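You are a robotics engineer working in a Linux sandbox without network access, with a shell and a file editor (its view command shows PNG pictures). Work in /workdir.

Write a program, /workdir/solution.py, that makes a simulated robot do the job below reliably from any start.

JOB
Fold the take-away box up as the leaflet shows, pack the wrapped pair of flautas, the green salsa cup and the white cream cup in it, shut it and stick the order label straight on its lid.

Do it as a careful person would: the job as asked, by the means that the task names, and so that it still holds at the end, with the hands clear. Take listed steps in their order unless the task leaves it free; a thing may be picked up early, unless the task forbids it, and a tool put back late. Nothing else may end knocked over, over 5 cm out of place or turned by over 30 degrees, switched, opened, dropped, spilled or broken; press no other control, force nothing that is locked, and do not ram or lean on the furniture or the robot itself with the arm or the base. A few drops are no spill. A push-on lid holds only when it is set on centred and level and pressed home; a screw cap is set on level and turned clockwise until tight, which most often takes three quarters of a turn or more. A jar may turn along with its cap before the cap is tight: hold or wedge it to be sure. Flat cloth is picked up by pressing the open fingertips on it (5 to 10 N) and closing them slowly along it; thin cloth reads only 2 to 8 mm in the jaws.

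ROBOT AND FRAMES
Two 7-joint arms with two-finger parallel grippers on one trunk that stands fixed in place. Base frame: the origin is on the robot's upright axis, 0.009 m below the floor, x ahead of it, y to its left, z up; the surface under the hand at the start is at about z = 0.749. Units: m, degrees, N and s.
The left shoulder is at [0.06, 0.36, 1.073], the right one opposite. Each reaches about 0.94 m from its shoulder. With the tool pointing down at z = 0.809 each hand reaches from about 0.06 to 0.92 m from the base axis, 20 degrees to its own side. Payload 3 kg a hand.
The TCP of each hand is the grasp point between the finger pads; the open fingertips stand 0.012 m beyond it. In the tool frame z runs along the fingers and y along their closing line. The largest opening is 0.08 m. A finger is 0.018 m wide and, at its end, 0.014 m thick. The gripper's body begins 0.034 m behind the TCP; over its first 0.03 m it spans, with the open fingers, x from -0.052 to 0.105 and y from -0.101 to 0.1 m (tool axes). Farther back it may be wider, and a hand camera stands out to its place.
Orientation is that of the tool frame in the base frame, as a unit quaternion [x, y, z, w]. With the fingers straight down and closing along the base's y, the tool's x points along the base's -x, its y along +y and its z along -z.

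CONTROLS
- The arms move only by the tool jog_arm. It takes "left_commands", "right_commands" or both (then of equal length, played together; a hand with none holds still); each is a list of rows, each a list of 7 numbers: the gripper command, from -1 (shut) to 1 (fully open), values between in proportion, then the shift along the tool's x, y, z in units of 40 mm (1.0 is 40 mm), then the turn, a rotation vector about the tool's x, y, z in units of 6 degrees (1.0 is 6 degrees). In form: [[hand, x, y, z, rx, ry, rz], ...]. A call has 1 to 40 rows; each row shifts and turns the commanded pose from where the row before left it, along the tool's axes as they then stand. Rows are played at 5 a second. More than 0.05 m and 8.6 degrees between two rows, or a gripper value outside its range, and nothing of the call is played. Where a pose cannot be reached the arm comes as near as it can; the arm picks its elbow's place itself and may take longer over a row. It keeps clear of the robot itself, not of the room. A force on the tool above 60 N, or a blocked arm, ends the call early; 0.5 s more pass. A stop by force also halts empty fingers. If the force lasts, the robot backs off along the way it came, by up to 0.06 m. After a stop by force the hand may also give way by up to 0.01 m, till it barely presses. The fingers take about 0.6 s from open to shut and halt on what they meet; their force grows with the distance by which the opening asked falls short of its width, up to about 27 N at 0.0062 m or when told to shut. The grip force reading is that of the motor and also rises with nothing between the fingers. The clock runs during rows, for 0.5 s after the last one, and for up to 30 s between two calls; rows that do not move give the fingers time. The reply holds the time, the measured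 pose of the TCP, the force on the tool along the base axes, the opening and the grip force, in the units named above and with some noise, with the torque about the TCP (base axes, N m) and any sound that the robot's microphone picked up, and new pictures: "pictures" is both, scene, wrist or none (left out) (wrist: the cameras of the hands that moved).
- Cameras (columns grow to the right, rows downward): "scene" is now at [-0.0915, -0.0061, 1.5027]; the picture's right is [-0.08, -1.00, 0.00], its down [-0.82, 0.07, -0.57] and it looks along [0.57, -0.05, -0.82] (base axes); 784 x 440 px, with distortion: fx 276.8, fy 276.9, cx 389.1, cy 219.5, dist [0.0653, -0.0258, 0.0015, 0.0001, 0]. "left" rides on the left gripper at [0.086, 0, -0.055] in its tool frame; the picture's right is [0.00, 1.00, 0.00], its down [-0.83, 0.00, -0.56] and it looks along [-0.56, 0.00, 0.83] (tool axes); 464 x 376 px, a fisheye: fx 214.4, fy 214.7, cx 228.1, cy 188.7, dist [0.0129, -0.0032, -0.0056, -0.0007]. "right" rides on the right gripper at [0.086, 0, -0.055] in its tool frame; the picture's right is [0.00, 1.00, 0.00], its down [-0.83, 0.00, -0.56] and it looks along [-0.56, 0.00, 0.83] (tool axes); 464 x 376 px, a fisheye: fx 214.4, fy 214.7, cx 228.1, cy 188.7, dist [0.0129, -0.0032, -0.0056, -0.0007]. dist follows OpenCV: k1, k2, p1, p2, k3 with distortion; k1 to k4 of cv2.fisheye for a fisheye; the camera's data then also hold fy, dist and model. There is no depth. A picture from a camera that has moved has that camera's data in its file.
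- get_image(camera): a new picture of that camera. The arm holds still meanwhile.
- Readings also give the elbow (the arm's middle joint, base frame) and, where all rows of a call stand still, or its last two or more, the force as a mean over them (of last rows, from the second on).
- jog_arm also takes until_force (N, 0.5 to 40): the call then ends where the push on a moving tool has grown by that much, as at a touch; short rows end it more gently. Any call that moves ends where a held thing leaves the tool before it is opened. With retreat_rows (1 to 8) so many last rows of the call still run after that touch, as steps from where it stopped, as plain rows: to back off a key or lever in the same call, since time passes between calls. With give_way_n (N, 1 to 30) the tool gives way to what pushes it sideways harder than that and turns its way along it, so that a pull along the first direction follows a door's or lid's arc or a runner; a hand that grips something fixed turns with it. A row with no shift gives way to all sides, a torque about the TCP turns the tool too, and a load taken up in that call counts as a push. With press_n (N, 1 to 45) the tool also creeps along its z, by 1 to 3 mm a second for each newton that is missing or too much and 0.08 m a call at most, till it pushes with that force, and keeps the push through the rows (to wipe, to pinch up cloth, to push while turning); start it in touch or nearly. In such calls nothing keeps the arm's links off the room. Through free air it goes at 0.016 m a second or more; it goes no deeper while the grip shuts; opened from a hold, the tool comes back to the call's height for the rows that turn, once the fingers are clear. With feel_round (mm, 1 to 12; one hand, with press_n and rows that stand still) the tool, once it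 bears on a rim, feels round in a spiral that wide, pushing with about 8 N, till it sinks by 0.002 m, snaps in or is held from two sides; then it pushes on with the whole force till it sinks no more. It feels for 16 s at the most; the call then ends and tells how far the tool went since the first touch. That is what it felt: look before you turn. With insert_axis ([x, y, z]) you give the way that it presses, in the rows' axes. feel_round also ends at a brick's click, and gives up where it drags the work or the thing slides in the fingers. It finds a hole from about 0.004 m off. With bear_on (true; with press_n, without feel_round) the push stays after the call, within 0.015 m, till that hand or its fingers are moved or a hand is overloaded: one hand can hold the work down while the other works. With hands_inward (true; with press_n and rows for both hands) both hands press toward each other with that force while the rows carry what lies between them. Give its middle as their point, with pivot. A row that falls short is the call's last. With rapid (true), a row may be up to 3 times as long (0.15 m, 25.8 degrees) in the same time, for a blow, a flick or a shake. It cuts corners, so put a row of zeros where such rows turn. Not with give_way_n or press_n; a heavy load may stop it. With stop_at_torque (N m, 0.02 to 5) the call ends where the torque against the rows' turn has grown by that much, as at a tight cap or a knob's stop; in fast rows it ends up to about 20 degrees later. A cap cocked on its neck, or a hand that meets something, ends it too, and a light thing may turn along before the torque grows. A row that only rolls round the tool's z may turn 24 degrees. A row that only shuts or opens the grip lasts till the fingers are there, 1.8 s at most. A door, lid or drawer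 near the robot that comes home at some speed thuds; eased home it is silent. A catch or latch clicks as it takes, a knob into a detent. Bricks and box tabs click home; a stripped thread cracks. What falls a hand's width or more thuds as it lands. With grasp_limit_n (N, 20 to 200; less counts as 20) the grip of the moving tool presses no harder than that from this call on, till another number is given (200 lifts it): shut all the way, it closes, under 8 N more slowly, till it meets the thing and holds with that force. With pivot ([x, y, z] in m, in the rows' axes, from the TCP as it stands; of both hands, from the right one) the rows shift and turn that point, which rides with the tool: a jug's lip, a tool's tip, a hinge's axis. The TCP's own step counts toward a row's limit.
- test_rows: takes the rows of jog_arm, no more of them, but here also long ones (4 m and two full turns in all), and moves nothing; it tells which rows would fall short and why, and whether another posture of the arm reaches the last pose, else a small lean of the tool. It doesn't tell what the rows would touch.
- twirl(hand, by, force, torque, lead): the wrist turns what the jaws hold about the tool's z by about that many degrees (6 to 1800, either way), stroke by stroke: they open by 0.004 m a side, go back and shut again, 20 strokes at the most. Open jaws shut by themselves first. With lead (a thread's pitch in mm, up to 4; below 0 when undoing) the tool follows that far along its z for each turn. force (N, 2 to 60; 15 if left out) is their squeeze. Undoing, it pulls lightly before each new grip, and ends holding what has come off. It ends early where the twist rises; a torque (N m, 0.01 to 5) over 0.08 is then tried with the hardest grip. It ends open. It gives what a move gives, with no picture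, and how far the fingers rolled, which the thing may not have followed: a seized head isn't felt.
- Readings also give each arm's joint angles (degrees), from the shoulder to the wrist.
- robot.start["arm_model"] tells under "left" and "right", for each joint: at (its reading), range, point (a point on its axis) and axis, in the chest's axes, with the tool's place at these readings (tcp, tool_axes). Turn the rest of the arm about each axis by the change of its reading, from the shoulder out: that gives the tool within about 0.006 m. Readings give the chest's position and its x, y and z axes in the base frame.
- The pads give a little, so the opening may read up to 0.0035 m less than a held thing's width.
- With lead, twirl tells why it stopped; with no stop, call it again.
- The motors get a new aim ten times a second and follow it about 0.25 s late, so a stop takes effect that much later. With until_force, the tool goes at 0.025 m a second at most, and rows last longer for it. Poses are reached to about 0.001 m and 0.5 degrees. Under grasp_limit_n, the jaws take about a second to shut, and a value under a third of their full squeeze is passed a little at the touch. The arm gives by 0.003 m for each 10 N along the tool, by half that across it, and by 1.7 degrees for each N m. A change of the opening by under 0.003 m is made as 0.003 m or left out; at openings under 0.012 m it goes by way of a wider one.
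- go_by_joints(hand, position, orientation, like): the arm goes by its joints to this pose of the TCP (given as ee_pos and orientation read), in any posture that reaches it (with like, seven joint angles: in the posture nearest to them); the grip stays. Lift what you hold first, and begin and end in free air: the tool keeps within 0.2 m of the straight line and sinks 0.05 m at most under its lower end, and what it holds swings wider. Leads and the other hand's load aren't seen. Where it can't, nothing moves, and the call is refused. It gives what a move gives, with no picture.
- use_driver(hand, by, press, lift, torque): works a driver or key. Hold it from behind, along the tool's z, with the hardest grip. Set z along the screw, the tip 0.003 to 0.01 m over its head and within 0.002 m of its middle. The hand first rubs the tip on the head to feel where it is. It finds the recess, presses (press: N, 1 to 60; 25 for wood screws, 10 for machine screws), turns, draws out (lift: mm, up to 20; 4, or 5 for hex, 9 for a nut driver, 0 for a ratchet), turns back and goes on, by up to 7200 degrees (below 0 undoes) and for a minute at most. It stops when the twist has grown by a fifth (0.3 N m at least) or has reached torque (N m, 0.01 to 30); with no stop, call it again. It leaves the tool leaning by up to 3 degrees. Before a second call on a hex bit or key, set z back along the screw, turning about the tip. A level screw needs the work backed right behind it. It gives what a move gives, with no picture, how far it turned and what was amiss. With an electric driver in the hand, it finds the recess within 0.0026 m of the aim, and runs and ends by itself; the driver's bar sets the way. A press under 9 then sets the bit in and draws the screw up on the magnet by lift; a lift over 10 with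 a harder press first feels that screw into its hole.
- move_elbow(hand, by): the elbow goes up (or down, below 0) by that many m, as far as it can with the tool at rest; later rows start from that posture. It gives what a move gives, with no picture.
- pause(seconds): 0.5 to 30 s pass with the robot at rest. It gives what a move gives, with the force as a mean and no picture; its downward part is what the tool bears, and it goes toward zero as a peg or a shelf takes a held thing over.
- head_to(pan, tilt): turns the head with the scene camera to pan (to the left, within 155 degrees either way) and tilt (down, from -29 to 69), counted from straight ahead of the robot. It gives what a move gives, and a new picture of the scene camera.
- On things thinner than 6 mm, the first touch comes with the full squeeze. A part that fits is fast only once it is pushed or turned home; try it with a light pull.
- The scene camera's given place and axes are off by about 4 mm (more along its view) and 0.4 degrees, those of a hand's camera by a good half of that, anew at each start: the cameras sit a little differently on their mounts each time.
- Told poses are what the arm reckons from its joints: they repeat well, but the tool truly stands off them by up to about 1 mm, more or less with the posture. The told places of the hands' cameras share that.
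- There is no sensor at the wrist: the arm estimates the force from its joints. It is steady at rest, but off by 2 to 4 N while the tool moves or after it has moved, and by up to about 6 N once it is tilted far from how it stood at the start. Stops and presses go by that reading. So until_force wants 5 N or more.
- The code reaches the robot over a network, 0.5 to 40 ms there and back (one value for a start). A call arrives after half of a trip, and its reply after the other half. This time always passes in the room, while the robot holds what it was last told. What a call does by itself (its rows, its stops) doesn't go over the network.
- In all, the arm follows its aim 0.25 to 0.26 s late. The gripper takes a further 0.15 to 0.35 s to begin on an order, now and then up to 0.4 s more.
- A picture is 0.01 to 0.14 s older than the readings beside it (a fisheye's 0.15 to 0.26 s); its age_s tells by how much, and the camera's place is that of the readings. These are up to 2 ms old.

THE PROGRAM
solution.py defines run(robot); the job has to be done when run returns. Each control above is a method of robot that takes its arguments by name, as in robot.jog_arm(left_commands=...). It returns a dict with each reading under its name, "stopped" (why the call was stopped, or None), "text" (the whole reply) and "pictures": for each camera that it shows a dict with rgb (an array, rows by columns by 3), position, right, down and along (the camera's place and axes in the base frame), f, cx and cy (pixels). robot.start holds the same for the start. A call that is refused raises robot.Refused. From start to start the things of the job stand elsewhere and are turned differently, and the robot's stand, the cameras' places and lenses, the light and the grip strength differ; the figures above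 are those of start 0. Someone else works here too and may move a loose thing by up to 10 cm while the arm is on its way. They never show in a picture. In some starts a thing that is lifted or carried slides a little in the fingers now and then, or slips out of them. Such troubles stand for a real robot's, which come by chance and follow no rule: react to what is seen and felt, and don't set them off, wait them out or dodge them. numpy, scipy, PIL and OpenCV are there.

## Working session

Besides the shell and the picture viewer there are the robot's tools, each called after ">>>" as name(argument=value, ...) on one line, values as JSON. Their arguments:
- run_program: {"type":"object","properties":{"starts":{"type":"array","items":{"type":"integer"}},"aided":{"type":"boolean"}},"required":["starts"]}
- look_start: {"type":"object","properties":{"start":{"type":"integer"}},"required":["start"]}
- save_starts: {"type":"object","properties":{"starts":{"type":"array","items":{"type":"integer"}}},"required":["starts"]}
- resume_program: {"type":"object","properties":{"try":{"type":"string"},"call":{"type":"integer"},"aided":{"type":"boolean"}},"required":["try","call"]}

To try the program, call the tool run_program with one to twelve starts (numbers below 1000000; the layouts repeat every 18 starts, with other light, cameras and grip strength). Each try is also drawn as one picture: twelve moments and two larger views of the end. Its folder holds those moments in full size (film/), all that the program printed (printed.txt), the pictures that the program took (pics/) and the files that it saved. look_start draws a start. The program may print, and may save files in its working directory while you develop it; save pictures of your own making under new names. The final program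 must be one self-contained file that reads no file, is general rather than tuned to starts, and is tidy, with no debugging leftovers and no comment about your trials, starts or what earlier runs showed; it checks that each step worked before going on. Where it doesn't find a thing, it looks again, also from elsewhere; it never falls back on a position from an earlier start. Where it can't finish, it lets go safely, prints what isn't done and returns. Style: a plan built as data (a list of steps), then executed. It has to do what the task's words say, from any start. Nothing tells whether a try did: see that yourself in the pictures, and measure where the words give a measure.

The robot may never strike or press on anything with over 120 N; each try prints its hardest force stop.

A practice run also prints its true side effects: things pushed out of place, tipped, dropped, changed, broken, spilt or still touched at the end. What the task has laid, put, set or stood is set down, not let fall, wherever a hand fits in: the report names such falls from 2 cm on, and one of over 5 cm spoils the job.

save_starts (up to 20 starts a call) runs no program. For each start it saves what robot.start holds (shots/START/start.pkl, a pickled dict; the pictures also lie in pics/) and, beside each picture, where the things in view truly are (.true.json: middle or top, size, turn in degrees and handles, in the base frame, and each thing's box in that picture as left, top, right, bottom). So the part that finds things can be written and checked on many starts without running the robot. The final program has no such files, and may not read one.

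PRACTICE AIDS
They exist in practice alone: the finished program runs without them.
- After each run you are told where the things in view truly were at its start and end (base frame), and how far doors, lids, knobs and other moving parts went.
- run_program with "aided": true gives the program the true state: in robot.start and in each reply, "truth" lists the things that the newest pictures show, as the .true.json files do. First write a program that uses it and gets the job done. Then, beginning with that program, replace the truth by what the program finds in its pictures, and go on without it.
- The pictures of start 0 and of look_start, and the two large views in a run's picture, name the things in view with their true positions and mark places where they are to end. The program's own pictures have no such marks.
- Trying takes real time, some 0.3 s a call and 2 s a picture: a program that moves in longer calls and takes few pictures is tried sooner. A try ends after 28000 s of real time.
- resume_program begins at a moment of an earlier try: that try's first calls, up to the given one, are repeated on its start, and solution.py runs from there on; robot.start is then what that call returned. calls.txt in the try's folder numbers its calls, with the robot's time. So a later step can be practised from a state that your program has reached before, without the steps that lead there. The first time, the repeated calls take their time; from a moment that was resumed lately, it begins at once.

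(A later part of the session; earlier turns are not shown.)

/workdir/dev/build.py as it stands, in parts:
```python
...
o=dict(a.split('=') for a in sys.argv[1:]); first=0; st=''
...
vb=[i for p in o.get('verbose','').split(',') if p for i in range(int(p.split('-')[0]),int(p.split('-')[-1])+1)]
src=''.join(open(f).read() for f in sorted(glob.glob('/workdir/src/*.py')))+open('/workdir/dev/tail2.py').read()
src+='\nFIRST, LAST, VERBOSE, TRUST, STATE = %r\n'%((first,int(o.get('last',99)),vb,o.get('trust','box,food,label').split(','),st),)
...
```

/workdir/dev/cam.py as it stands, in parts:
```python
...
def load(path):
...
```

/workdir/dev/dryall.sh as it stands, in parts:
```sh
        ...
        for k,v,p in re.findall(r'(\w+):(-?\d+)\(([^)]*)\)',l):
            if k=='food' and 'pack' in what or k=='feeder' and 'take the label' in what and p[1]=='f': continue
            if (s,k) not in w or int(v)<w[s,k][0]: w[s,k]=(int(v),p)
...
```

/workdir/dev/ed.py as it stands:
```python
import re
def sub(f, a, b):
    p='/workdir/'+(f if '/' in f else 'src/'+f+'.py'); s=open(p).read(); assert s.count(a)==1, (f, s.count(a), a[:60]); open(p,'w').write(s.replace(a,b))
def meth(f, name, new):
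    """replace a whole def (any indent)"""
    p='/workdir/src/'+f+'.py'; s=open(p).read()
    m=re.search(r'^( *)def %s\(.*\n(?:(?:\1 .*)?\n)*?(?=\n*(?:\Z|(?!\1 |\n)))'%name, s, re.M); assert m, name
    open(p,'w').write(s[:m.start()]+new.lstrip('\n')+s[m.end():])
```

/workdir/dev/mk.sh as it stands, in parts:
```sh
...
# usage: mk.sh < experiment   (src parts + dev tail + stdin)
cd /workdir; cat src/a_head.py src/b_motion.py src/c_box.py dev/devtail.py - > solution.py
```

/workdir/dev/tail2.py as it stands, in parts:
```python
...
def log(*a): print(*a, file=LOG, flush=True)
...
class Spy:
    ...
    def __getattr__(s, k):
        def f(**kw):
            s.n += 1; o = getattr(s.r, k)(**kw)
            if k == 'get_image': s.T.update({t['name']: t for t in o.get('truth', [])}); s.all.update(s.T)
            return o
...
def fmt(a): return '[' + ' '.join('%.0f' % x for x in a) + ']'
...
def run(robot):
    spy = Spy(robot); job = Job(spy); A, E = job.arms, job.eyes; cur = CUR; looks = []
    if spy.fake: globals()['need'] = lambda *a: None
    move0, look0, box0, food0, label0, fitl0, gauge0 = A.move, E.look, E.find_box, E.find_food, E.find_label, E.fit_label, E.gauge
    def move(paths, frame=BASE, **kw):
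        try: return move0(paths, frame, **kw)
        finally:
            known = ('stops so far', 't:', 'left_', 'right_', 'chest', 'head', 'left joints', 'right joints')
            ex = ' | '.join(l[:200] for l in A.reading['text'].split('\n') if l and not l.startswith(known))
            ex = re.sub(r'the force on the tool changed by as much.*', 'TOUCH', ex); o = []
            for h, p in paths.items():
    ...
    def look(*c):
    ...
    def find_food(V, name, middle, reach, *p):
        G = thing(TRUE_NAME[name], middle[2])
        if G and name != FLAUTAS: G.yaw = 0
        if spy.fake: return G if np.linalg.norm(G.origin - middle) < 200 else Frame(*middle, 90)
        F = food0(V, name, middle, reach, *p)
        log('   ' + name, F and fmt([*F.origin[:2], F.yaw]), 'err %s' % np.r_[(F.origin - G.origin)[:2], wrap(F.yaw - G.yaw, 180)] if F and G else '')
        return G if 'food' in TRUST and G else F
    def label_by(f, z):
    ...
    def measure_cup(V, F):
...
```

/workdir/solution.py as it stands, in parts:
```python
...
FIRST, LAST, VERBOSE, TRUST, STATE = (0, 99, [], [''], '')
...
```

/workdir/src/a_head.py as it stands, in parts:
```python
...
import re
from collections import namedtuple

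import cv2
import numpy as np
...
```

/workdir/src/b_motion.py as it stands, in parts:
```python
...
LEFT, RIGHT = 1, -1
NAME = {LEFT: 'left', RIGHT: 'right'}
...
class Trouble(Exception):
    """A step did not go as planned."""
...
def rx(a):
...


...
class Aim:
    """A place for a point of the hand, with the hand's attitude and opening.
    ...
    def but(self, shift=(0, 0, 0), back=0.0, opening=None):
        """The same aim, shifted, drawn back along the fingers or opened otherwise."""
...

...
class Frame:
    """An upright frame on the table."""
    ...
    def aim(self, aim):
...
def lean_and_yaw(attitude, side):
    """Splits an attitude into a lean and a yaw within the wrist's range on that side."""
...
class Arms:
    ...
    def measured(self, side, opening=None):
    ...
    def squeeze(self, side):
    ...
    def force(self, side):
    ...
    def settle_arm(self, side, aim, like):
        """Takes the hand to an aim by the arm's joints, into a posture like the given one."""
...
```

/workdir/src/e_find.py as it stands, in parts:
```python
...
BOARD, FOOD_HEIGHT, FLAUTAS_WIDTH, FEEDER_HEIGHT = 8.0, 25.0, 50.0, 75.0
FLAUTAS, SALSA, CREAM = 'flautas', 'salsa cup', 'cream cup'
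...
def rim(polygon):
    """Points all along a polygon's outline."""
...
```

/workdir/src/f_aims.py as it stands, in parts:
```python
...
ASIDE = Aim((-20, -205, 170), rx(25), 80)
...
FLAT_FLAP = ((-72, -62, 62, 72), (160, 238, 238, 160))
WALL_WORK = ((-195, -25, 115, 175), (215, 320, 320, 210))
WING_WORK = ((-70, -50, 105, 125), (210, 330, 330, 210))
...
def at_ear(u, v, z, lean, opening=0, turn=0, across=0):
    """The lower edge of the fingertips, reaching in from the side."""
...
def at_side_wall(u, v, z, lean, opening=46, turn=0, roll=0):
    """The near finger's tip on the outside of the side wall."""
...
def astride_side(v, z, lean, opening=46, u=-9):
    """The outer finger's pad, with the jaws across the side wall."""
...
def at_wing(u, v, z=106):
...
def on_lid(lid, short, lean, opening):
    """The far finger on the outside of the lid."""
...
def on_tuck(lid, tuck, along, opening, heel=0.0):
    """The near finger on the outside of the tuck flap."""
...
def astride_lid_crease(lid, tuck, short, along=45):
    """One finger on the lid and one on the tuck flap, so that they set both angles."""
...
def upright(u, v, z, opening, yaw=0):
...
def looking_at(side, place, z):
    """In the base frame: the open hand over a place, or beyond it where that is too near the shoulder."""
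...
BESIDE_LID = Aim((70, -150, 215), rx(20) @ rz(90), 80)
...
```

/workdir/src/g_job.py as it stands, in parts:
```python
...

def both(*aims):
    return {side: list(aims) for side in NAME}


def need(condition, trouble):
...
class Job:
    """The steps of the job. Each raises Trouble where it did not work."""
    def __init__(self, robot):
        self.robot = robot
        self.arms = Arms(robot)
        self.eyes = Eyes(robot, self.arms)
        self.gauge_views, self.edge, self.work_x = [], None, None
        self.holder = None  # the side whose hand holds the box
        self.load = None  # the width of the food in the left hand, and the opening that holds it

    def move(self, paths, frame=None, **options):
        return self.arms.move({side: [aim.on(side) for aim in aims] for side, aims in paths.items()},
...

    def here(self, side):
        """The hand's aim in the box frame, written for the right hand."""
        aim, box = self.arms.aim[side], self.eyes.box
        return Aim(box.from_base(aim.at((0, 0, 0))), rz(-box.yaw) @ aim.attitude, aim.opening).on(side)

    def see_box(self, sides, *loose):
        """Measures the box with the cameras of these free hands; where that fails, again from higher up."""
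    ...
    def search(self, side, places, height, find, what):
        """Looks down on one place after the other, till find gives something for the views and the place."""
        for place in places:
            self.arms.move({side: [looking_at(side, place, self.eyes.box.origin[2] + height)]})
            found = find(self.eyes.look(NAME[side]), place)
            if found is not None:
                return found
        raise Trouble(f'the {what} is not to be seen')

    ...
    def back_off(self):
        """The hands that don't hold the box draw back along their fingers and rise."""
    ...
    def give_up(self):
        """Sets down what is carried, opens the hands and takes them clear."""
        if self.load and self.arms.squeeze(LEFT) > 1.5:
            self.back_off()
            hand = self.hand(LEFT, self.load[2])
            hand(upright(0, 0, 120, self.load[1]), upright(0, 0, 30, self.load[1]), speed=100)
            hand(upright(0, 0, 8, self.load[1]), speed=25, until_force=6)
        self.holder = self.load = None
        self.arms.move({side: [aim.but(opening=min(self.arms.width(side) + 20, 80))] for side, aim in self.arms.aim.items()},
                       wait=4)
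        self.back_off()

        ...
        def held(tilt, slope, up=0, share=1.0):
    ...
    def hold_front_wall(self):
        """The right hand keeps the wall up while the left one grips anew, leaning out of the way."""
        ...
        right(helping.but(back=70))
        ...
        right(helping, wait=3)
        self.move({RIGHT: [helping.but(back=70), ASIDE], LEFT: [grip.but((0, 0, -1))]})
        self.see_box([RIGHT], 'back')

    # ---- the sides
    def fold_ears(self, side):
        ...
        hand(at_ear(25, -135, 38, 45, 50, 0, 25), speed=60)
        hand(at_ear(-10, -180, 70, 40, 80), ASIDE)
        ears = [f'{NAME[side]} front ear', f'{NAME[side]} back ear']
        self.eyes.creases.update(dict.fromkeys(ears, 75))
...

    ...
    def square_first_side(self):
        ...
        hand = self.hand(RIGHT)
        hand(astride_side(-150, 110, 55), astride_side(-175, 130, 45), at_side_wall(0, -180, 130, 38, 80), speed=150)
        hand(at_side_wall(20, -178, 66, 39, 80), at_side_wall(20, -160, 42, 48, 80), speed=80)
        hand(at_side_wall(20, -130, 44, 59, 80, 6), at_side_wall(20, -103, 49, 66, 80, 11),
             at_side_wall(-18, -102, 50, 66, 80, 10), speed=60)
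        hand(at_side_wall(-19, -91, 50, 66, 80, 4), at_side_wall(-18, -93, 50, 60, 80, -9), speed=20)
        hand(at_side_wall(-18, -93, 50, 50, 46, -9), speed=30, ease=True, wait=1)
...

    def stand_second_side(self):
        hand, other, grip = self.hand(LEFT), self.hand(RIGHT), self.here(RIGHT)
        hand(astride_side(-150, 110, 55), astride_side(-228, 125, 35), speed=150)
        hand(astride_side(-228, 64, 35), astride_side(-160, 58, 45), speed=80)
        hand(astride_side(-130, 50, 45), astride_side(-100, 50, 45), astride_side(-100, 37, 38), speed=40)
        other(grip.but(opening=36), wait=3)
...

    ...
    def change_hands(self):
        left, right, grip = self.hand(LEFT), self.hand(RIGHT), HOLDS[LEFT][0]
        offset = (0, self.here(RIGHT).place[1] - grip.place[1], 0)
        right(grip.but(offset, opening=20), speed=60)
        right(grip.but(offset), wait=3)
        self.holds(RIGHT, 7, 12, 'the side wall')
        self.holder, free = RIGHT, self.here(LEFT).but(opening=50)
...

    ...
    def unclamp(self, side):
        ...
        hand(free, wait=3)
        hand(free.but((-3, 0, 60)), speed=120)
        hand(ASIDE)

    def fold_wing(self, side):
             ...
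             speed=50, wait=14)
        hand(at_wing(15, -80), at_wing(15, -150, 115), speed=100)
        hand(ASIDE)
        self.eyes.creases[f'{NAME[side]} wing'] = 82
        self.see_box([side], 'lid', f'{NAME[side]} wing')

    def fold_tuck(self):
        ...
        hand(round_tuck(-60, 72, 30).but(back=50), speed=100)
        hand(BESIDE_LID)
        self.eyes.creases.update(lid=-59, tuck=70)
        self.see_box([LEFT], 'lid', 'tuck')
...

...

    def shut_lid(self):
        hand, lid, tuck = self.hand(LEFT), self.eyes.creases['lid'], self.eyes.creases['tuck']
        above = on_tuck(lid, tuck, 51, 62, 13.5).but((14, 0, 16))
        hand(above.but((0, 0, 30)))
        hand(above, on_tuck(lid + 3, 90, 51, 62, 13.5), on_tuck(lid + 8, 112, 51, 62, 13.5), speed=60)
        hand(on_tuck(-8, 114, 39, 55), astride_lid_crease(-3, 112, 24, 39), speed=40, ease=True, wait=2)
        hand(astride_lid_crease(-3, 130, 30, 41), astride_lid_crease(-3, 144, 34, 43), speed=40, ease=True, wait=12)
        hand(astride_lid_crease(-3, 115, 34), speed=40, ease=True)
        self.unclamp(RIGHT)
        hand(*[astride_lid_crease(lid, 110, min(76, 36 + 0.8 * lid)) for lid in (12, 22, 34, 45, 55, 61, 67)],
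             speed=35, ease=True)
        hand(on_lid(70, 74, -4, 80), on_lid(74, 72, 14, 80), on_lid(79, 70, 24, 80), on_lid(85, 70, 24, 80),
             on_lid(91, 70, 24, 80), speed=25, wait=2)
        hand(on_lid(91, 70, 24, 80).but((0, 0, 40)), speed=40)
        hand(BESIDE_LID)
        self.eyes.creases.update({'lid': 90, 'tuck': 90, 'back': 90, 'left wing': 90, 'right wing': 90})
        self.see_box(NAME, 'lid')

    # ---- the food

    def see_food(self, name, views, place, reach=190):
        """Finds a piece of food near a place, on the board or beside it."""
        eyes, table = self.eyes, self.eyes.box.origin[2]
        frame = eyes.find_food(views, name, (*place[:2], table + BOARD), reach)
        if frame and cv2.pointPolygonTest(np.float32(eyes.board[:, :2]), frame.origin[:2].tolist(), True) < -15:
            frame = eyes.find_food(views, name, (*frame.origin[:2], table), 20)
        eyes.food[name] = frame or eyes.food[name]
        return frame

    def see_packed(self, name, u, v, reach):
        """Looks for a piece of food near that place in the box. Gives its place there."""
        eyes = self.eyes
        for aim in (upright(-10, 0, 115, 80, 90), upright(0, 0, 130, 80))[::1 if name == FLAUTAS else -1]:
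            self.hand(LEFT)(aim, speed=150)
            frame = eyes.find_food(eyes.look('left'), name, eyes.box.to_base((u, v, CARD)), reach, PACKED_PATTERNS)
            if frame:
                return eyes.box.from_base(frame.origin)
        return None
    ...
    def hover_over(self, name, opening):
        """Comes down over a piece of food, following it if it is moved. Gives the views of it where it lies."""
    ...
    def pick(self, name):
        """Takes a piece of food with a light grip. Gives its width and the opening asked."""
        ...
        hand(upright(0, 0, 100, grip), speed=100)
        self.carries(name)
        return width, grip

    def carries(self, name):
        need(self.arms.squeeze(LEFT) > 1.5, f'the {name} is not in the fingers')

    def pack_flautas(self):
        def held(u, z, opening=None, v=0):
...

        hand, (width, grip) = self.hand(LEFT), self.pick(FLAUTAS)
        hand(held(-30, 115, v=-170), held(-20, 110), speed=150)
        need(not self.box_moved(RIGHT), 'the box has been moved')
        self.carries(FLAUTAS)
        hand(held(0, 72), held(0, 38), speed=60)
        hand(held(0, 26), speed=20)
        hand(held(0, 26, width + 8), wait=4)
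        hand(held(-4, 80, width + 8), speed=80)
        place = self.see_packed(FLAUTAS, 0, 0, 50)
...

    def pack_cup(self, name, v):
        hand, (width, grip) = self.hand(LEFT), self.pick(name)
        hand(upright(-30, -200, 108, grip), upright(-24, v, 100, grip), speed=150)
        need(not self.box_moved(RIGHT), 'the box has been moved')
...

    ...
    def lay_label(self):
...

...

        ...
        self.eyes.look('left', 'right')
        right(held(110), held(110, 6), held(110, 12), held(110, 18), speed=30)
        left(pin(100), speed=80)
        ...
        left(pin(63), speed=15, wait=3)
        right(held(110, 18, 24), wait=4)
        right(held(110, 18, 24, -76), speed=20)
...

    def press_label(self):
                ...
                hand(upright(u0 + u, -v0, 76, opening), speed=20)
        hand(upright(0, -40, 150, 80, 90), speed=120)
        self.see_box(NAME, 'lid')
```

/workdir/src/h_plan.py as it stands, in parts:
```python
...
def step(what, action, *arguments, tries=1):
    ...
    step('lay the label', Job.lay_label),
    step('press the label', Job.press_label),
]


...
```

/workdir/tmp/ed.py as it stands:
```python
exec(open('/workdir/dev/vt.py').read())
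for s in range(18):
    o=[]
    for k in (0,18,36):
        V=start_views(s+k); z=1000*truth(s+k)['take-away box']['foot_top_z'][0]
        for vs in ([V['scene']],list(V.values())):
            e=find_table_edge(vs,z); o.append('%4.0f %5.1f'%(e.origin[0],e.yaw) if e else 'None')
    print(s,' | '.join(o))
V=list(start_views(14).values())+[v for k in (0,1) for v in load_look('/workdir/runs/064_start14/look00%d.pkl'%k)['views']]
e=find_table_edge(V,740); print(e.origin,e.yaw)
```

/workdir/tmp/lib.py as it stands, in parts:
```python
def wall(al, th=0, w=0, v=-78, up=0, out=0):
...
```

```bash
cd /workdir && cp -r src tmp/src_076 && cat > tmp/p85.py <<'EOF'
exec(open('dev/ed.py').read())
# 1 change hands
sub('g_job','''        offset = (0, self.here(RIGHT).place[1] - grip.place[1], 0)
        right(grip.but(offset, opening=20), speed=60)
        right(grip.but(offset), wait=3)
''','''        along = self.here(RIGHT).place[0] - grip.place[0]
        right(grip.but((along, 0, 0), opening=20), grip.but(opening=20), speed=60)
        right(grip, wait=3)
''')
# 2 untwist
open('src/b_motion.py','a').write('''
    def untwist(self, side):
        """Swings a free arm's elbow back into the upright plane; left alone it wanders into a joint's limit."""
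        for _ in range(2):
            shoulder, lift, twist, *rest = map(float, self.reading[NAME[side] + '_joint angles'])
            if abs(twist) > 20:
                with suppress(self.robot.Refused):
                    self.settle_arm(side, self.aim[side], [shoulder + twist, lift, 0.0, *rest])
''')
sub('a_head','from collections import namedtuple\n','from collections import namedtuple\nfrom contextlib import suppress\n')
sub('g_job','''    def here(self, side):''','''    def stand_by(self, side, *aims, frame=None):
        """Takes a free hand through open air to where it waits or looks."""
        self.hand(side, frame)(*aims)
        self.arms.untwist(side)

    def here(self, side):''')
sub('g_job','''            self.arms.move({side: [looking_at(side, place, self.eyes.box.origin[2] + height)]})
''','''            self.arms.move({side: [looking_at(side, place, self.eyes.box.origin[2] + height)]})
            self.arms.untwist(side)
''')
sub('g_job','''        hand(at_ear(-10, -180, 70, 40, 80), ASIDE)
''','''        self.stand_by(side, at_ear(-10, -180, 70, 40, 80), ASIDE)
''')
sub('g_job','''        self.move({RIGHT: [helping.but(back=70), ASIDE], LEFT: [grip.but((0, 0, -1))]})
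''','''        self.move({RIGHT: [helping.but(back=70), ASIDE], LEFT: [grip.but((0, 0, -1))]})
        self.arms.untwist(RIGHT)
''')
sub('g_job','''        hand(free.but((-3, 0, 60)), speed=120)
        hand(ASIDE)
''','''        hand(free.but((-3, 0, 60)), speed=120)
        self.stand_by(side, ASIDE)
''')
sub('g_job','''        hand(at_wing(15, -80), at_wing(15, -150, 115), speed=100)
        hand(ASIDE)
''','''        hand(at_wing(15, -80), at_wing(15, -150, 115), speed=100)
        self.stand_by(side, ASIDE)
''')
s=open('src/g_job.py').read().replace('        hand(BESIDE_LID)\n','        self.stand_by(LEFT, BESIDE_LID)\n').replace('def stand_by(self, side, *aims, frame=None)','def stand_by(self, side, *aims)').replace('        self.hand(side, frame)(*aims)\n','        self.hand(side)(*aims)\n'); open('src/g_job.py','w').write(s)
# 3 sides
sub('g_job','''astride_side(-175, 130, 45), at_side_wall(0, -180, 130, 38, 80), speed=150)
        hand(at_side_wall(20, -178, 66, 39, 80), at_side_wall(20, -160, 42, 48, 80), speed=80)
        hand(at_side_wall(20, -130, 44, 59, 80, 6), at_side_wall(20, -103, 49, 66, 80, 11),
             at_side_wall(-18, -102, 50, 66, 80, 10), speed=60)
''','''astride_side(-175, 130, 45), at_side_wall(0, -215, 130, 38, 80), speed=150)
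        hand(at_side_wall(20, -200, 66, 39, 80), at_side_wall(20, -170, 28, 46, 80), speed=80)
        hand(at_side_wall(20, -142, 29, 52, 80, 3), at_side_wall(20, -128, 41, 59, 80, 6),
             at_side_wall(20, -103, 49, 66, 80, 11), at_side_wall(-18, -102, 50, 66, 80, 10), speed=60)
''')
sub('g_job','''astride_side(-228, 125, 35), speed=150)
        hand(astride_side(-228, 64, 35), astride_side(-160, 58, 45), speed=80)
''','''astride_side(-250, 125, 25), speed=150)
        hand(astride_side(-250, 58, 25), astride_side(-200, 58, 32), astride_side(-160, 58, 45), speed=80)
''')
# 4 lid
meth('g_job','shut_lid','''
    def shut_lid(self):
        """The hand, astride the lid's front crease, keeps the tuck flap bent till it is inside the front wall."""
        hand, lid, tuck = self.hand(LEFT), self.eyes.creases['lid'], self.eyes.creases['tuck']
        above = on_tuck(lid, tuck, 51, 62, 13.5).but((14, 0, 16))
        hand(above.but((0, 0, 30)))
        hand(above, on_tuck(lid + 3, 90, 51, 62, 13.5), on_tuck(lid + 8, 112, 51, 62, 13.5), speed=60)
        hand(on_tuck(-8, 114, 39, 55), astride_lid_crease(-3, 112, 24, 39), speed=40, ease=True, wait=2)
        hand(astride_lid_crease(-3, 112, 34), speed=40, ease=True)
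        self.unclamp(RIGHT)
        hand(*[astride_lid_crease(lid, 106, 36 + lid) for lid in (12, 22, 34)], speed=35, ease=True)
        for more in (0, 8, 16):
            for poses in (((42, 106, 76), (48, 113, 76), (54, 118, 75)), ((60, 118, 74), (65, 118, 74))):
                hand(*[astride_lid_crease(lid, tuck + more, short - more / 2) for lid, tuck, short in poses], speed=35, ease=True)
            if self.arms.force(LEFT)[2] < 14:
                break
        need(self.arms.force(LEFT)[2] < 14, 'the tuck flap does not go in')
        hand(on_lid(70, 74, -4, 80), on_lid(74, 72, 14, 80), on_lid(79, 70, 24, 80), on_lid(85, 70, 24, 80),
             on_lid(91, 70, 24, 80), speed=25, wait=2, until_force=30)
        hand(on_lid(91, 70, 24, 80).but((0, 0, 40)), speed=40)
        self.stand_by(LEFT, BESIDE_LID)
        self.eyes.creases.update({'lid': 90, 'tuck': 90, 'back': 90, 'left wing': 90, 'right wing': 90})
        self.see_box(NAME, 'lid')

    def check_lid(self):
        """Presses the lid home again if it stands open."""
        hand = self.hand(LEFT)
        for _ in range(3):
            self.stand_by(LEFT, ASIDE)
            self.see_box(NAME, 'lid')
            if self.eyes.creases['lid'] > 87:
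                return
            hand(upright(-30, -70, 130, 0, 90))
            hand(upright(-30, -70, 63, 0, 90), speed=25, wait=3, until_force=25)
            hand(upright(-30, -70, 130, 0, 90), speed=40)
        raise Trouble('the lid does not stay shut')
''')
# 5 food
sub('g_job','''        self.load = None  # the width of the food in the left hand, and the opening that holds it
''','''        self.load = None  # the food in the left hand
        self.slack = 0  # how many times a cup slid through the fingers
''')
sub('g_job','''def both(*aims):''','''Load = namedtuple('Load', 'width grip spot')


def both(*aims):''')
sub('g_job','''        if self.load and self.arms.squeeze(LEFT) > 1.5:
            self.back_off()
            hand = self.hand(LEFT, self.load[2])
            hand(upright(0, 0, 120, self.load[1]), upright(0, 0, 30, self.load[1]), speed=100)
            hand(upright(0, 0, 8, self.load[1]), speed=25, until_force=6)
''','''        if self.load:
            self.back_off()
            hand, grip = self.hand(LEFT, self.load.spot), self.load.grip
            hand(upright(0, 0, 120, grip), upright(0, 0, 40, grip), speed=100)
            hand(upright(0, 0, 2, grip), speed=15, until_force=6)
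''')
meth('g_job','pick','''
    def reach_round(self, name, width, height):
        """Lowers the open fingers on both sides of a piece of food. Gives the frame of that grip."""
        spot = Frame(*self.eyes.food[name].origin, lean_and_yaw(self.arms.aim[LEFT].attitude, LEFT)[1])
        hand = self.hand(LEFT, spot)
        hand(upright(0, 0, 36, width + 17), wait=1)
        need(not hand(upright(0, 0, height, width + 17), speed=25, until_force=8), f'a finger landed beside the {name}')
        return spot

    def pick_flautas(self):
        self.hover_over(FLAUTAS, 70)
        spot = self.reach_round(FLAUTAS, FLAUTAS_WIDTH, 8)
        # An opening just under the width may make the jaws shut hard, so each order goes well under it.
        for grip in (FLAUTAS_WIDTH - 4.3, FLAUTAS_WIDTH - 7.5):
            self.hand(LEFT, spot)(upright(0, 0, 8, grip), wait=4)
            if self.arms.squeeze(LEFT) > 2:
                break
        self.load = Load(FLAUTAS_WIDTH, grip, spot)
        self.hand(LEFT, spot)(upright(0, 0, 100, grip), speed=100)
        self.feel_flautas()

    def pick_cup(self, name):
        """The thin cup is not squeezed: the fingers close round its narrow foot, and it hangs by its rim."""
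        width = self.eyes.measure_cup(self.hover_over(name, 80), self.eyes.food[name])
        spot = self.reach_round(name, width, 8)
        hand, grip = self.hand(LEFT, spot), round(width - 2.9 - min(self.slack, 2))
        hand(upright(0, 0, -10, width + 17), speed=10, until_force=6)
        spot.origin[2] = self.arms.measured(LEFT).place[2]
        hand(upright(0, 0, 1, width + 8), wait=2)
        hand(upright(0, 0, 1, grip), wait=4)
        self.load = Load(width, grip, spot)
        hand(upright(0, 0, 9, grip), speed=20)
        hand(upright(0, 0, 105, grip), speed=100)
        if self.eyes.find_food(self.eyes.look('left'), name, spot.origin, 15):
            hand(upright(0, 0, 36, grip), speed=100)
            hand(upright(0, 0, 36, 80), wait=3)
            self.load, self.slack = None, self.slack + 1
            raise Trouble(f'the {name} did not come along')
''')
meth('g_job','carries','''
    def feel_flautas(self):
        if self.arms.squeeze(LEFT) < 1.5:
            self.load = None
            raise Trouble('the flautas are not in the fingers')
''')
sub('g_job','''        hand, (width, grip) = self.hand(LEFT), self.pick(FLAUTAS)
''','''        if not self.load:
            self.pick_flautas()
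        hand, (width, grip, _) = self.hand(LEFT), self.load
''')
sub('g_job','''        self.carries(FLAUTAS)
''','''        self.feel_flautas()
''')
sub('g_job','''        hand(held(0, 26, width + 8), wait=4)
''','''        self.load = None
        hand(held(0, 26, width + 8), wait=4)
''')
sub('g_job','''        hand, (width, grip) = self.hand(LEFT), self.pick(name)
''','''        """The hand leans a little as it sets the cup down, so that its palm clears the side wall."""
        if not self.load:
            self.pick_cup(name)
        hand, (width, grip, _) = self.hand(LEFT), self.load
        down = Aim((-24, v + 4 * np.sign(v), 12.5), rx(9 * np.sign(v)), grip)
''')
sub('g_job','''        self.carries(name)
        hand(upright(-24, v, 32, grip), speed=60)
        hand(upright(-24, v, 22, grip), speed=20)
        hand(upright(-24, v, 22, width + 5), wait=4)
        hand(upright(-24, v, 40, width + 5), speed=50)
''','''        hand(upright(-24, v, 40, grip), speed=60)
        hand(down, speed=20, until_force=8)
        down = self.here(LEFT)
        need(down.place[2] < 20, f'something is in the way of the {name}')
        self.load = None
        hand(down.but(opening=width + 7), wait=4)
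        hand(down.but((0, 0, 28), opening=width + 7), speed=50)
''')
sub('g_job','''right(held(110), held(110, 6), held(110, 12), held(110, 18), speed=30)''','''right(held(110), held(110, 6), held(110, 12), held(110, 18), held(109, 18, u=-32.5), speed=30)''')
sub('g_job','''        right(held(110, 18, 24), wait=4)''','''        right(held(109, 18, 24, -32.5), wait=4)''')
sub('g_job','''        hand(upright(0, -40, 150, 80, 90), speed=120)
        self.see_box(NAME, 'lid')
''','''        hand(upright(0, -40, 150, 80), speed=120)
''')
sub('g_job','''        self.eyes.creases.update({'lid': 90, 'tuck': 90, 'back': 90, 'left wing': 90, 'right wing': 90})
        self.see_box(NAME, 'lid')
''','''        self.eyes.creases.update({'lid': 90, 'tuck': 90, 'back': 90, 'left wing': 90, 'right wing': 90})
''')
sub('g_job','''        hand(on_lid(91, 70, 24, 80).but((0, 0, 40)), speed=40)
        self.stand_by(LEFT, BESIDE_LID)
''','''        hand(on_lid(91, 70, 24, 80).but((0, 0, 40)), speed=40)
        hand(BESIDE_LID)
''')
sub('h_plan','''    step('take the label\'''','''    step('check the lid', Job.check_lid),
    step('take the label\'''')
sub('h_plan','''Job.press_label),
''','''Job.press_label),
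    step('check the lid', Job.check_lid),
''')
EOF
python tmp/p85.py && python dev/build.py trust= verbose=31 && cat dev/dryall.sh dev/sum.sh && sh dev/dryall.sh 0 1 2 2>&1 | tail -40
```

```text
# per layout: worst warning of each kind per step
mkdir -p /workdir/tmp/d; cd /workdir
for n in ${@:-$(seq 0 17)}; do echo $n; done | xargs -P2 -I{} sh -c 'mkdir -p tmp/d/{}; WD=/workdir/tmp/d/{} python dev/fake.py {} > tmp/d/{}.txt 2>&1'
python - $@ <<'P'
import re,sys
for n in sys.argv[1:] or range(18):
    w={};s=0;x=''
    for l in open(f'/workdir/tmp/d/{n}.txt'):
        if l.startswith('=='): s=int(l.split()[1]); what=l
        if 'TROUBLE' in l or 'Error' in l: x+=l
        for k,v,p in re.findall(r'(\w+):(-?\d+)\(([^)]*)\)',l):
            if k=='food' and 'pack' in what or k=='feeder' and 'take the label' in what and p[1]=='f': continue
            if (s,k) not in w or int(v)<w[s,k][0]: w[s,k]=(int(v),p)
    print(n,'|',' '.join('%d:%s%d(%s)'%(*k,*v) for k,v in w.items()),x)
P
# short summary of the last N runs: steps reached, troubles, odd replies
for d in $(ls -d /workdir/runs/* | tail -${1:-1}); do echo "#### $(basename $d)"; awk '/^==/{s=$2; w=$0} /TROUBLE|FAILED|stopped|short|thud|crack|Error|reach|clear|cup D/{if($1!="==" && $0 !~ /TOUCH|left the tool/) {sub(/hand out of reach, approached as far as the arm can/,"SHORT"); print s":"substr($0,1,190)}} END{if($1!="END")print w; else print $0}' $d/log.txt | tr -s ' '; done
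0 | 2:platform5(lfB) 4:joint1(r4) 4:IK-3() 5:joint1(r4) 5:IK-7() 6:feeder12(rbody) 7:feeder9(rw7) TROUBLE the flautas are not in the fingers
TROUBLE the flautas are not in the fingers
TROUBLE the flautas are not in the fingers
TROUBLE the flautas are not in the fingers

1 | 6:feeder12(rbody) TROUBLE the flautas are not in the fingers
TROUBLE the flautas are not in the fingers
TROUBLE the flautas are not in the fingers
TROUBLE the flautas are not in the fingers

2 | 7:feeder-4(rw7) TROUBLE the flautas are not in the fingers
TROUBLE the flautas are not in the fingers
TROUBLE the flautas are not in the fingers
TROUBLE the flautas are not in the fingers
```

```bash
cd /workdir && python - <<'EOF'
exec(open('dev/ed.py').read())
sub('dev/tail2.py',"if spy.fake: globals()['need'] = lambda *a: None","if spy.fake: globals()['need'] = job.feel_flautas = lambda *a: None")
sub('dev/tail2.py',"        if spy.fake: return G if np.linalg","        if spy.fake and reach == 15: return None\n        if spy.fake: return G if np.linalg")
sub('dev/tail2.py',"return G if 'food' in TRUST and G else F","return G if 'food' in TRUST and G and reach != 15 else F")
sub('dev/tail2.py',"            if k == 'get_image': s.T","            if k == 'go_by_joints': log('   by joints', kw['hand'], fmt(o[kw['hand'] + '_joint angles']), o['stopped'])\n            if k == 'get_image': s.T")
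EOF
python dev/build.py trust= verbose=31 && time sh dev/dryall.sh 2>&1 | tail -40; cat dev/fake.py | head -120
```

```text
0 | 2:platform5(lfB) 4:joint1(r4) 4:IK-3() 5:joint1(r4) 5:IK-7() 6:feeder12(rbody) 7:feeder9(rw7) 26:joint4(l4) 
1 | 6:feeder12(rbody) 
2 | 7:feeder-4(rw7) 34:table-8(rbody) 
3 | 7:feeder9(rw7) 25:joint1(l4) 25:IK-18() 
4 | 7:feeder12(rw7) 7:joint2(r5) 29:arms10(body/w7) 
5 | 5:joint3(r4) 6:feeder12(rbody) 7:feeder6(rw7) 
6 | 2:platform6(lbody) 26:joint1(l4) 26:IK-2() 33:joint1(r4) 33:IK-2() 
7 |  
8 |  
9 | 7:feeder7(rw7) 
10 | 7:feeder9(rw7) 
11 |  
12 | 7:feeder8(rw7) 
13 | 7:feeder10(rw7) 7:joint1(r5) 7:IK-8() 8:arms13(w5/w5) 34:table-8(rbody) 
14 | 7:feeder6(rw7) 
15 | 34:table-8(rbody) 
16 |  
17 | 7:feeder12(rw7) 
"""Offline dry run: kinematics, clearances and a sketch. usage: fake.py START [program]"""
import sys, pickle, json, glob, os, numpy as np, cv2
sys.path.insert(0,'/workdir/dev')
from kin import frames,to_q,to_read
from scipy.spatial import cKDTree, ConvexHull
from scipy.spatial.transform import Rotation as Rot
def hull_pts(v,d=7):
    v=np.array(v,float); H=ConvexHull(v); out=[]
    for s in H.simplices:
        a,b,c=v[s]; n=int(max(np.linalg.norm(b-a),np.linalg.norm(c-a),np.linalg.norm(c-b))/d)+1
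        i,j=np.meshgrid(np.arange(n+1),np.arange(n+1)); m=i+j<=n
        out.append(a+np.outer(i[m]/n,b-a)+np.outer(j[m]/n,c-a))
    p=np.vstack([v]+out); _,k=np.unique(np.round(p/(d*.7)),axis=0,return_index=True); return np.vstack([v,p[k]])
def slab(*lv): return [(x,y,-up) for up,x0,x1,y0,y1 in lv for x in (x0,x1) for y in (y0,y1)]
def cyl(r,u0,u1): return [(r*np.cos(a),r*np.sin(a),-u) for a in np.arange(16)*np.pi/8 for u in (u0,u1)]
BLOCK_Y=float(os.environ.get('BY',35))
PARTS={'body':hull_pts(slab((46,-15,15,-98,98),(62,-21,21,-102,102),(100,-28,28,-98,98),(112,-28,28,-85,85))),
 'block':hull_pts(slab((50,-52,-28,-BLOCK_Y,BLOCK_Y),(95,-52,-28,-BLOCK_Y,BLOCK_Y))),
 'cam':hull_pts(slab((57,80,100,-15,15),(75,70,110,-15,15),(95,80,100,-15,15))),
 'stalk':hull_pts(slab((76,70,80,-10,10),(90,70,80,-10,10),(98,25,30,-10,10),(112,25,30,-10,10))),
 'wrist':hull_pts(cyl(44,112,200),10)}
FINGER=hull_pts(slab((0,-9,9,0,13.5),(37,-10,10,0,25),(50,-10,10,0,25)),3)
def hand_parts(w):
    return dict(PARTS,fA=FINGER+[0,w/2,0],fB=FINGER*[1,-1,1]-[0,w/2,0])
def capsules(h,T):
    P=lambda k,*p:T[k][:3,:3]@np.array(p,float)+1000*T[k][:3,3]
    pr=(0,-60,-120) if h=='right' else (60,0,-120)
    return {'up':(P(3,0,0,-316),P(3,0,0,-70),62),'elb':(P(4,0,0,-60),P(4,0,0,60),60),'fore':(P(5,0,0,-340),P(5,0,0,-210),58),
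      'fore2':(P(5,0,60,-200),P(5,0,90,-30),36),'w5':(P(5,0,0,0),P(5,0,82,0),48),'w7':(P(7,0,0,-42),P(7,0,0,60),46),'knob':(P(8,0,0,-120),P(8,*pr),28)}
def cap_pts(c):
    return {k:(a+np.linspace(0,1,12)[:,None]*(b-a),r) for k,(a,b,r) in c.items()}
class Fake:
    fake=True
    class Refused(Exception): pass
    def __init__(s,n,prog=None):
        s.start=pickle.load(open(f'/workdir/shots/{n%18}/start.pkl','rb')); s.prog=prog
        s.q={h:to_q(h,s.start[h+'_joint angles']) for h in ('left','right')}; s.home={h:s.q[h].copy() for h in s.q}
        s.lim={h:np.sort(np.stack([to_q(h,np.array(s.start['arm_model'][h]['range'])[:,k]) for k in (0,1)]),0) for h in s.q}
        s.cmd={h:(np.array(s.start[h+'_ee_pos']),Rot.from_quat(s.start[h+'_orientation']).as_matrix()) for h in s.q}
        s.w={h:80. for h in s.q}; s.t=0; s.box=None; s.ang={}; s.snaps=[]; s.n=0; s.quiet=False; s.worst={}
        th={}
        for f in sum([glob.glob(f'/workdir/shots/{n%18+k}/pics/*.true.json') for k in (36,18,0)],[]):
            for t in json.load(open(f))['things']: th[t['name']]=t
        s.th=th; s.start['truth']=list(th.values()); s.z=1000*th['take-away box']['foot_top_z'][0]
        def blk(c,yaw,size,z0,z1):
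            v=np.array([(a*size[0]/2,b*size[1]/2,z) for a in (-1,1) for b in (-1,1) for z in (z0,z1)])
            return hull_pts(v)@Rot.from_euler('z',yaw,degrees=True).as_matrix().T+[c[0],c[1],s.z]
        l=th['order label']; a=np.radians(l['yaw']+90)
        s.obs={'feeder':blk(1000*np.array(l['centre'][:2])+28*np.array([np.cos(a),np.sin(a)]),l['yaw'],(120,120),0,75)}
        s.obs['food']=np.vstack([blk(1000*np.array(th[k]['centre']),th[k]['yaw'],1000*np.array(th[k]['size']),8,34) for k in ('wrapped pair of flautas','green salsa cup','white cream cup')])
        s.tree={k:cKDTree(v) for k,v in s.obs.items()}
    def ik(s,h,p,R):
        q=s.q[h].copy(); lo,hi=s.lim[h]+np.radians([[1],[-1]]); hi[3]=-np.radians(32)
        for it in range(40):
            T=frames(h,q); e=np.r_[p-T[8][:3,3],.3*Rot.from_matrix(R@T[8][:3,:3].T).as_rotvec()]
            if it>1 and np.linalg.norm(e)<2e-5: break
            J=np.array([np.r_[np.cross(T[i][:3,2],T[8][:3,3]-T[i][:3,3]),.3*T[i][:3,2]] for i in range(1,8)]).T
            W=np.diag(np.clip(np.minimum(q-lo,hi-q)/.12,.02,1))
            Ji=W@J.T@np.linalg.inv(J@W@J.T+1e-5*np.eye(6))
            dq=Ji@e; dq*=min(1,.15/(np.abs(dq).max()+1e-9))
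            q=np.clip(q+dq*(.4 if it<3 else 1)+(np.eye(7)-Ji@J)@(s.home[h]-q)*(.003 if it==0 else 0),lo,hi)
        s.q[h]=q; return np.linalg.norm(e)*1000
    def geo(s,h):
        T=frames(h,s.q[h]); R=T[8][:3,:3]; p=1000*T[8][:3,3]+12*R[:,2]
        g={k:(v@R.T+p,0) for k,v in hand_parts(s.w[h]).items()}; g.update(cap_pts(capsules(h,T))); return g
    def clear(s,m):
        G={h:s.geo(h) for h in s.q}
        def upd(k,d,what):
            if k not in m or d<m[k][0]: m[k]=(d,what)
        Rt={k:(cKDTree(p),r,p.mean(0),np.linalg.norm(p-p.mean(0),axis=1).max()) for k,(p,r) in G['right'].items()}
        for k,(p,r) in G['left'].items():
            c=p.mean(0); rad=np.linalg.norm(p-c,axis=1).max()
            for k2,(t,r2,c2,rad2) in Rt.items():
                if np.linalg.norm(c-c2)-rad-rad2-r-r2<60: upd('arms',t.query(p,distance_upper_bound=200)[0].min()-r-r2,k+'/'+k2)
        for h in G:
            for k,(p,r) in G[h].items():
                if k[0]!='f' or k[1]=='o': upd('table',p[:,2].min()-r-s.z,h[0]+k)
                upd('platform',np.hypot(np.maximum(p[:,0]-167,0),np.maximum(p[:,2]-740,0)).min()-r,h[0]+k)
                if p[:,2].min()-r-s.z<110:
                    for o,t in s.tree.items(): upd(o,t.query(p,distance_upper_bound=100)[0].min()-r,h[0]+k)
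            d=np.degrees(np.minimum(s.q[h]-s.lim[h][0],s.lim[h][1]-s.q[h])); upd('joint',d.min(),h[0]+str(d.argmin()+1))
    def jog_arm(s,left_commands=None,right_commands=None,**kw):
        C={h:c for h,c in (('left',left_commands),('right',right_commands)) if c}; m={}; s.n+=1; err=0
        for i in range(len(list(C.values())[0])):
            for h,c in C.items():
                r=np.array(c[i]); p,R=s.cmd[h]; assert np.linalg.norm(r[1:4])<=1.25 and abs(r[0])<=1
                s.cmd[h]=(p+R@r[1:4]*.04,R@Rot.from_rotvec(np.radians(6*r[4:])).as_matrix()); s.w[h]=40*(r[0]+1)
                err=max(err,s.ik(h,*s.cmd[h]))
            s.t+=.2; s.clear(m)
        s.t+=.5; lim=dict(arms=13,table=-7,feeder=12,food=8,joint=4,platform=10)
        bad={k:v for k,v in m.items() if v[0]<lim[k]}
        if err>1: bad['IK']=(-err,'')
        for k,v in bad.items():
            if k not in s.worst or v[0]<s.worst[k][0]: s.worst[k]=(round(v[0]),v[1],s.n)
        return s.reply(' '.join('%s:%.0f(%s)'%(k,*v) for k,v in bad.items())+(''.join(' '+str(to_read(h,s.q[h]).round().astype(int).tolist()) for h in C) if os.environ.get('J') else ''))
    def reply(s,text=''):
        r={'t':s.t,'stopped':None,'text':text,'pictures':{}}
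        for h in s.q:
            r.update({h+'_ee_pos':s.cmd[h][0],h+'_orientation':Rot.from_matrix(s.cmd[h][1]).as_quat(),h+'_force':[0,0,0],h+'_grasp_force':0,h+'_gripper_width':s.w[h]/1000,h+'_joint angles':to_read(h,s.q[h]).round()})
        return r
    def go_by_joints(s,hand,position,orientation,like):
        s.q[hand]=to_q(hand,like); s.cmd[hand]=(np.array(position),Rot.from_quat(orientation).as_matrix()); e=s.ik(hand,*s.cmd[hand]); s.t+=3; return s.reply('IK %.0f'%e)
    def get_image(s,camera): return s.reply()
    def pause(s,seconds): s.t+=seconds; return s.reply()
    def state(s,F,ang):
        s.ang.update(ang); out={k:F.to_base(v) for k,v in zip(s.prog['PANELS'],s.prog['folded'](s.ang))}; G={h:s.geo(h) for h in s.q}; o=[]
        for k,v in out.items():
            n=np.cross(v[1]-v[0],v[-1]-v[0]); n/=np.linalg.norm(n); t=cKDTree(hull_pts(np.vstack([v+n*1.3,v-n*1.3]),4))
            for h in G:
                for p,(pts,r) in G[h].items():
                    d=t.query(pts,distance_upper_bound=100)[0].min()-r
                    if d<(3 if p in('fA','fB') else 9): o.append('%s%s-%s:%.0f'%(h[0],p,k,d))
        s.prog['log']('   #%d near'%len(s.snaps),', '.join(o)); s.snaps.append((F,out,G))
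    def draw(s,idx,path='/workdir/tmp/m.png'):
        rows=[]
        for i in idx:
            F,out,G=s.snaps[i]; row=[]
            for ax,ay,oy in (((0,-1,0),(0,0,-1),400),((1,0,0),(0,0,-1),400),((0,-1,0),(-1,0,0),280)):
                sc=.7; im=np.full((int(440*sc),int(640*sc),3),255,np.uint8)
                pr=lambda P:((F.from_base(P)@np.array([ax,ay]).T+[320,oy])*sc).round().astype(np.int32)
real	2m39.676s
user	5m12.380s
sys	0m1.896s
```

```bash
cd /workdir && for n in 2 5 14; do awk '/^== 7/,/^== 8/' tmp/d/$n.txt | cut -c1-160; done; awk '/^== 25/,/^== 26/' tmp/d/3.txt | cut -c1-160; awk '/^== 33/,/^== 35/' tmp/d/2.txt | cut -c1-160
```

```text
== 7 square the right side @54
 t111 R[0 -215 130] w80.0  
 t113 R[20 -170 28] w80.0 feeder:7(rw7) 
 t116 R[-18 -102 50] w80.0 feeder:-4(rw7) 
 t118 R[-18 -93 50] w80.0 feeder:5(rw7) 
 t120 R[-18 -93 50] w46.0  
 t125 R[-9 -93 46] w46.0  
== 8 lock the right side @60
== 7 square the right side @55
 t113 R[0 -215 130] w80.0  
 t115 R[20 -170 28] w80.0 feeder:10(rw7) 
 t118 R[-18 -102 50] w80.0 feeder:6(rw7) 
 t119 R[-18 -93 50] w80.0 feeder:7(rw7) 
 t121 R[-18 -93 50] w46.0  
 t126 R[-9 -93 46] w46.0  
== 8 lock the right side @61
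== 7 square the right side @54
 t109 R[0 -215 130] w80.0  
 t112 R[20 -170 28] w80.0  
 t115 R[-18 -102 50] w80.0 feeder:6(rw7) 
 t116 R[-18 -93 50] w80.0  
 t118 R[-18 -93 50] w46.0  
 t123 R[-9 -93 46] w46.0  
== 8 lock the right side @60
== 25 pack the flautas @167
 t324 L[409 330 918] w80.0  
 t327 L[0 0 110] w70.0 joint:1(l4) IK:-18() 
 t328 L[0 0 40] w70.0 joint:1(l4) IK:-11() 
 t329 L[0 0 36] w67.0 joint:3(l4) 
 t331 L[0 0 8] w67.0 joint:4(l4) 
 t332 L[0 0 8] w45.7 food:1(lfB) 
 t334 L[0 0 8] w42.5 food:1(lfB) 
 t335 L[0 0 100] w42.5 food:1(lfA) joint:1(l4) IK:-16() 
 t338 L[-20 0 110] w42.5 joint:2(l4) 
 t340 L[0 0 38] w42.5  
 t341 L[0 0 26] w42.5  
 t343 L[0 0 26] w58.0  
 t344 L[-4 0 80] w58.0  
 t345 L[-10 0 115] w80.0  
 t346 L[-90 0 90] w80.0  
 t348 L[-90 0 30] w80.0  
 t350 L[-46 0 20] w80.0  
 t352 L[-56 0 100] w80.0  
 t353 L[-10 0 115] w80.0  
 t354 L[-30 200 150] w80.0  
== 26 pack the salsa cup @187
== 33 take the label @248
 t466 R[536 -589 921] w80.0  
 t469 R[-53 -56 0] w40.0  
 t470 R[-48 -26 0] w40.0 feeder:6(rfB) 
 t472 R[-48 -26 0] w0.0 feeder:6(rfB) 
 t475 R[4 -26 112] w0.0 feeder:1(rfB) 
== 34 lay the label @253
 t482 R[-35 -60 185] w0.0 L[70 40 200] w80.0  
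 t484 R[-35 -60 120] w0.0  
 t485 L[75 -30 150] w80.0  
 t487 R[-32 -60 109] w0.0 table:-8(rbody) 
 t488 L[50 -36 100] w36.0 table:-8(rbody) 
 t490 L[50 -36 72] w36.0 table:-8(rbody) 
 t491 L[50 -36 63] w36.0 table:-8(rbody) 
 t493 R[-32 -60 109] w24.0 table:-8(rbody) 
 t496 R[-76 -60 110] w24.0 table:-8(rbody) 
 t498 R[-20 -205 170] w80.0  
 t500 L[50 -36 72] w36.0  
 t501 L[0 -20 150] w80.0  
== 35 press the label @265
```

```bash
cd /workdir && python - <<'EOF'
exec(open('dev/ed.py').read())
s=open('src/g_job.py').read().replace('held(109, 18, u=-32.5)','held(110, 18, u=-32)').replace('held(109, 18, 24, -32.5)','held(110, 18, 24, -32)'); open('src/g_job.py','w').write(s)
sub('f_aims','(215, 320, 320, 210)','(215, 330, 335, 225)')
EOF
python dev/build.py trust= verbose=31
```

```text
(no output)
```

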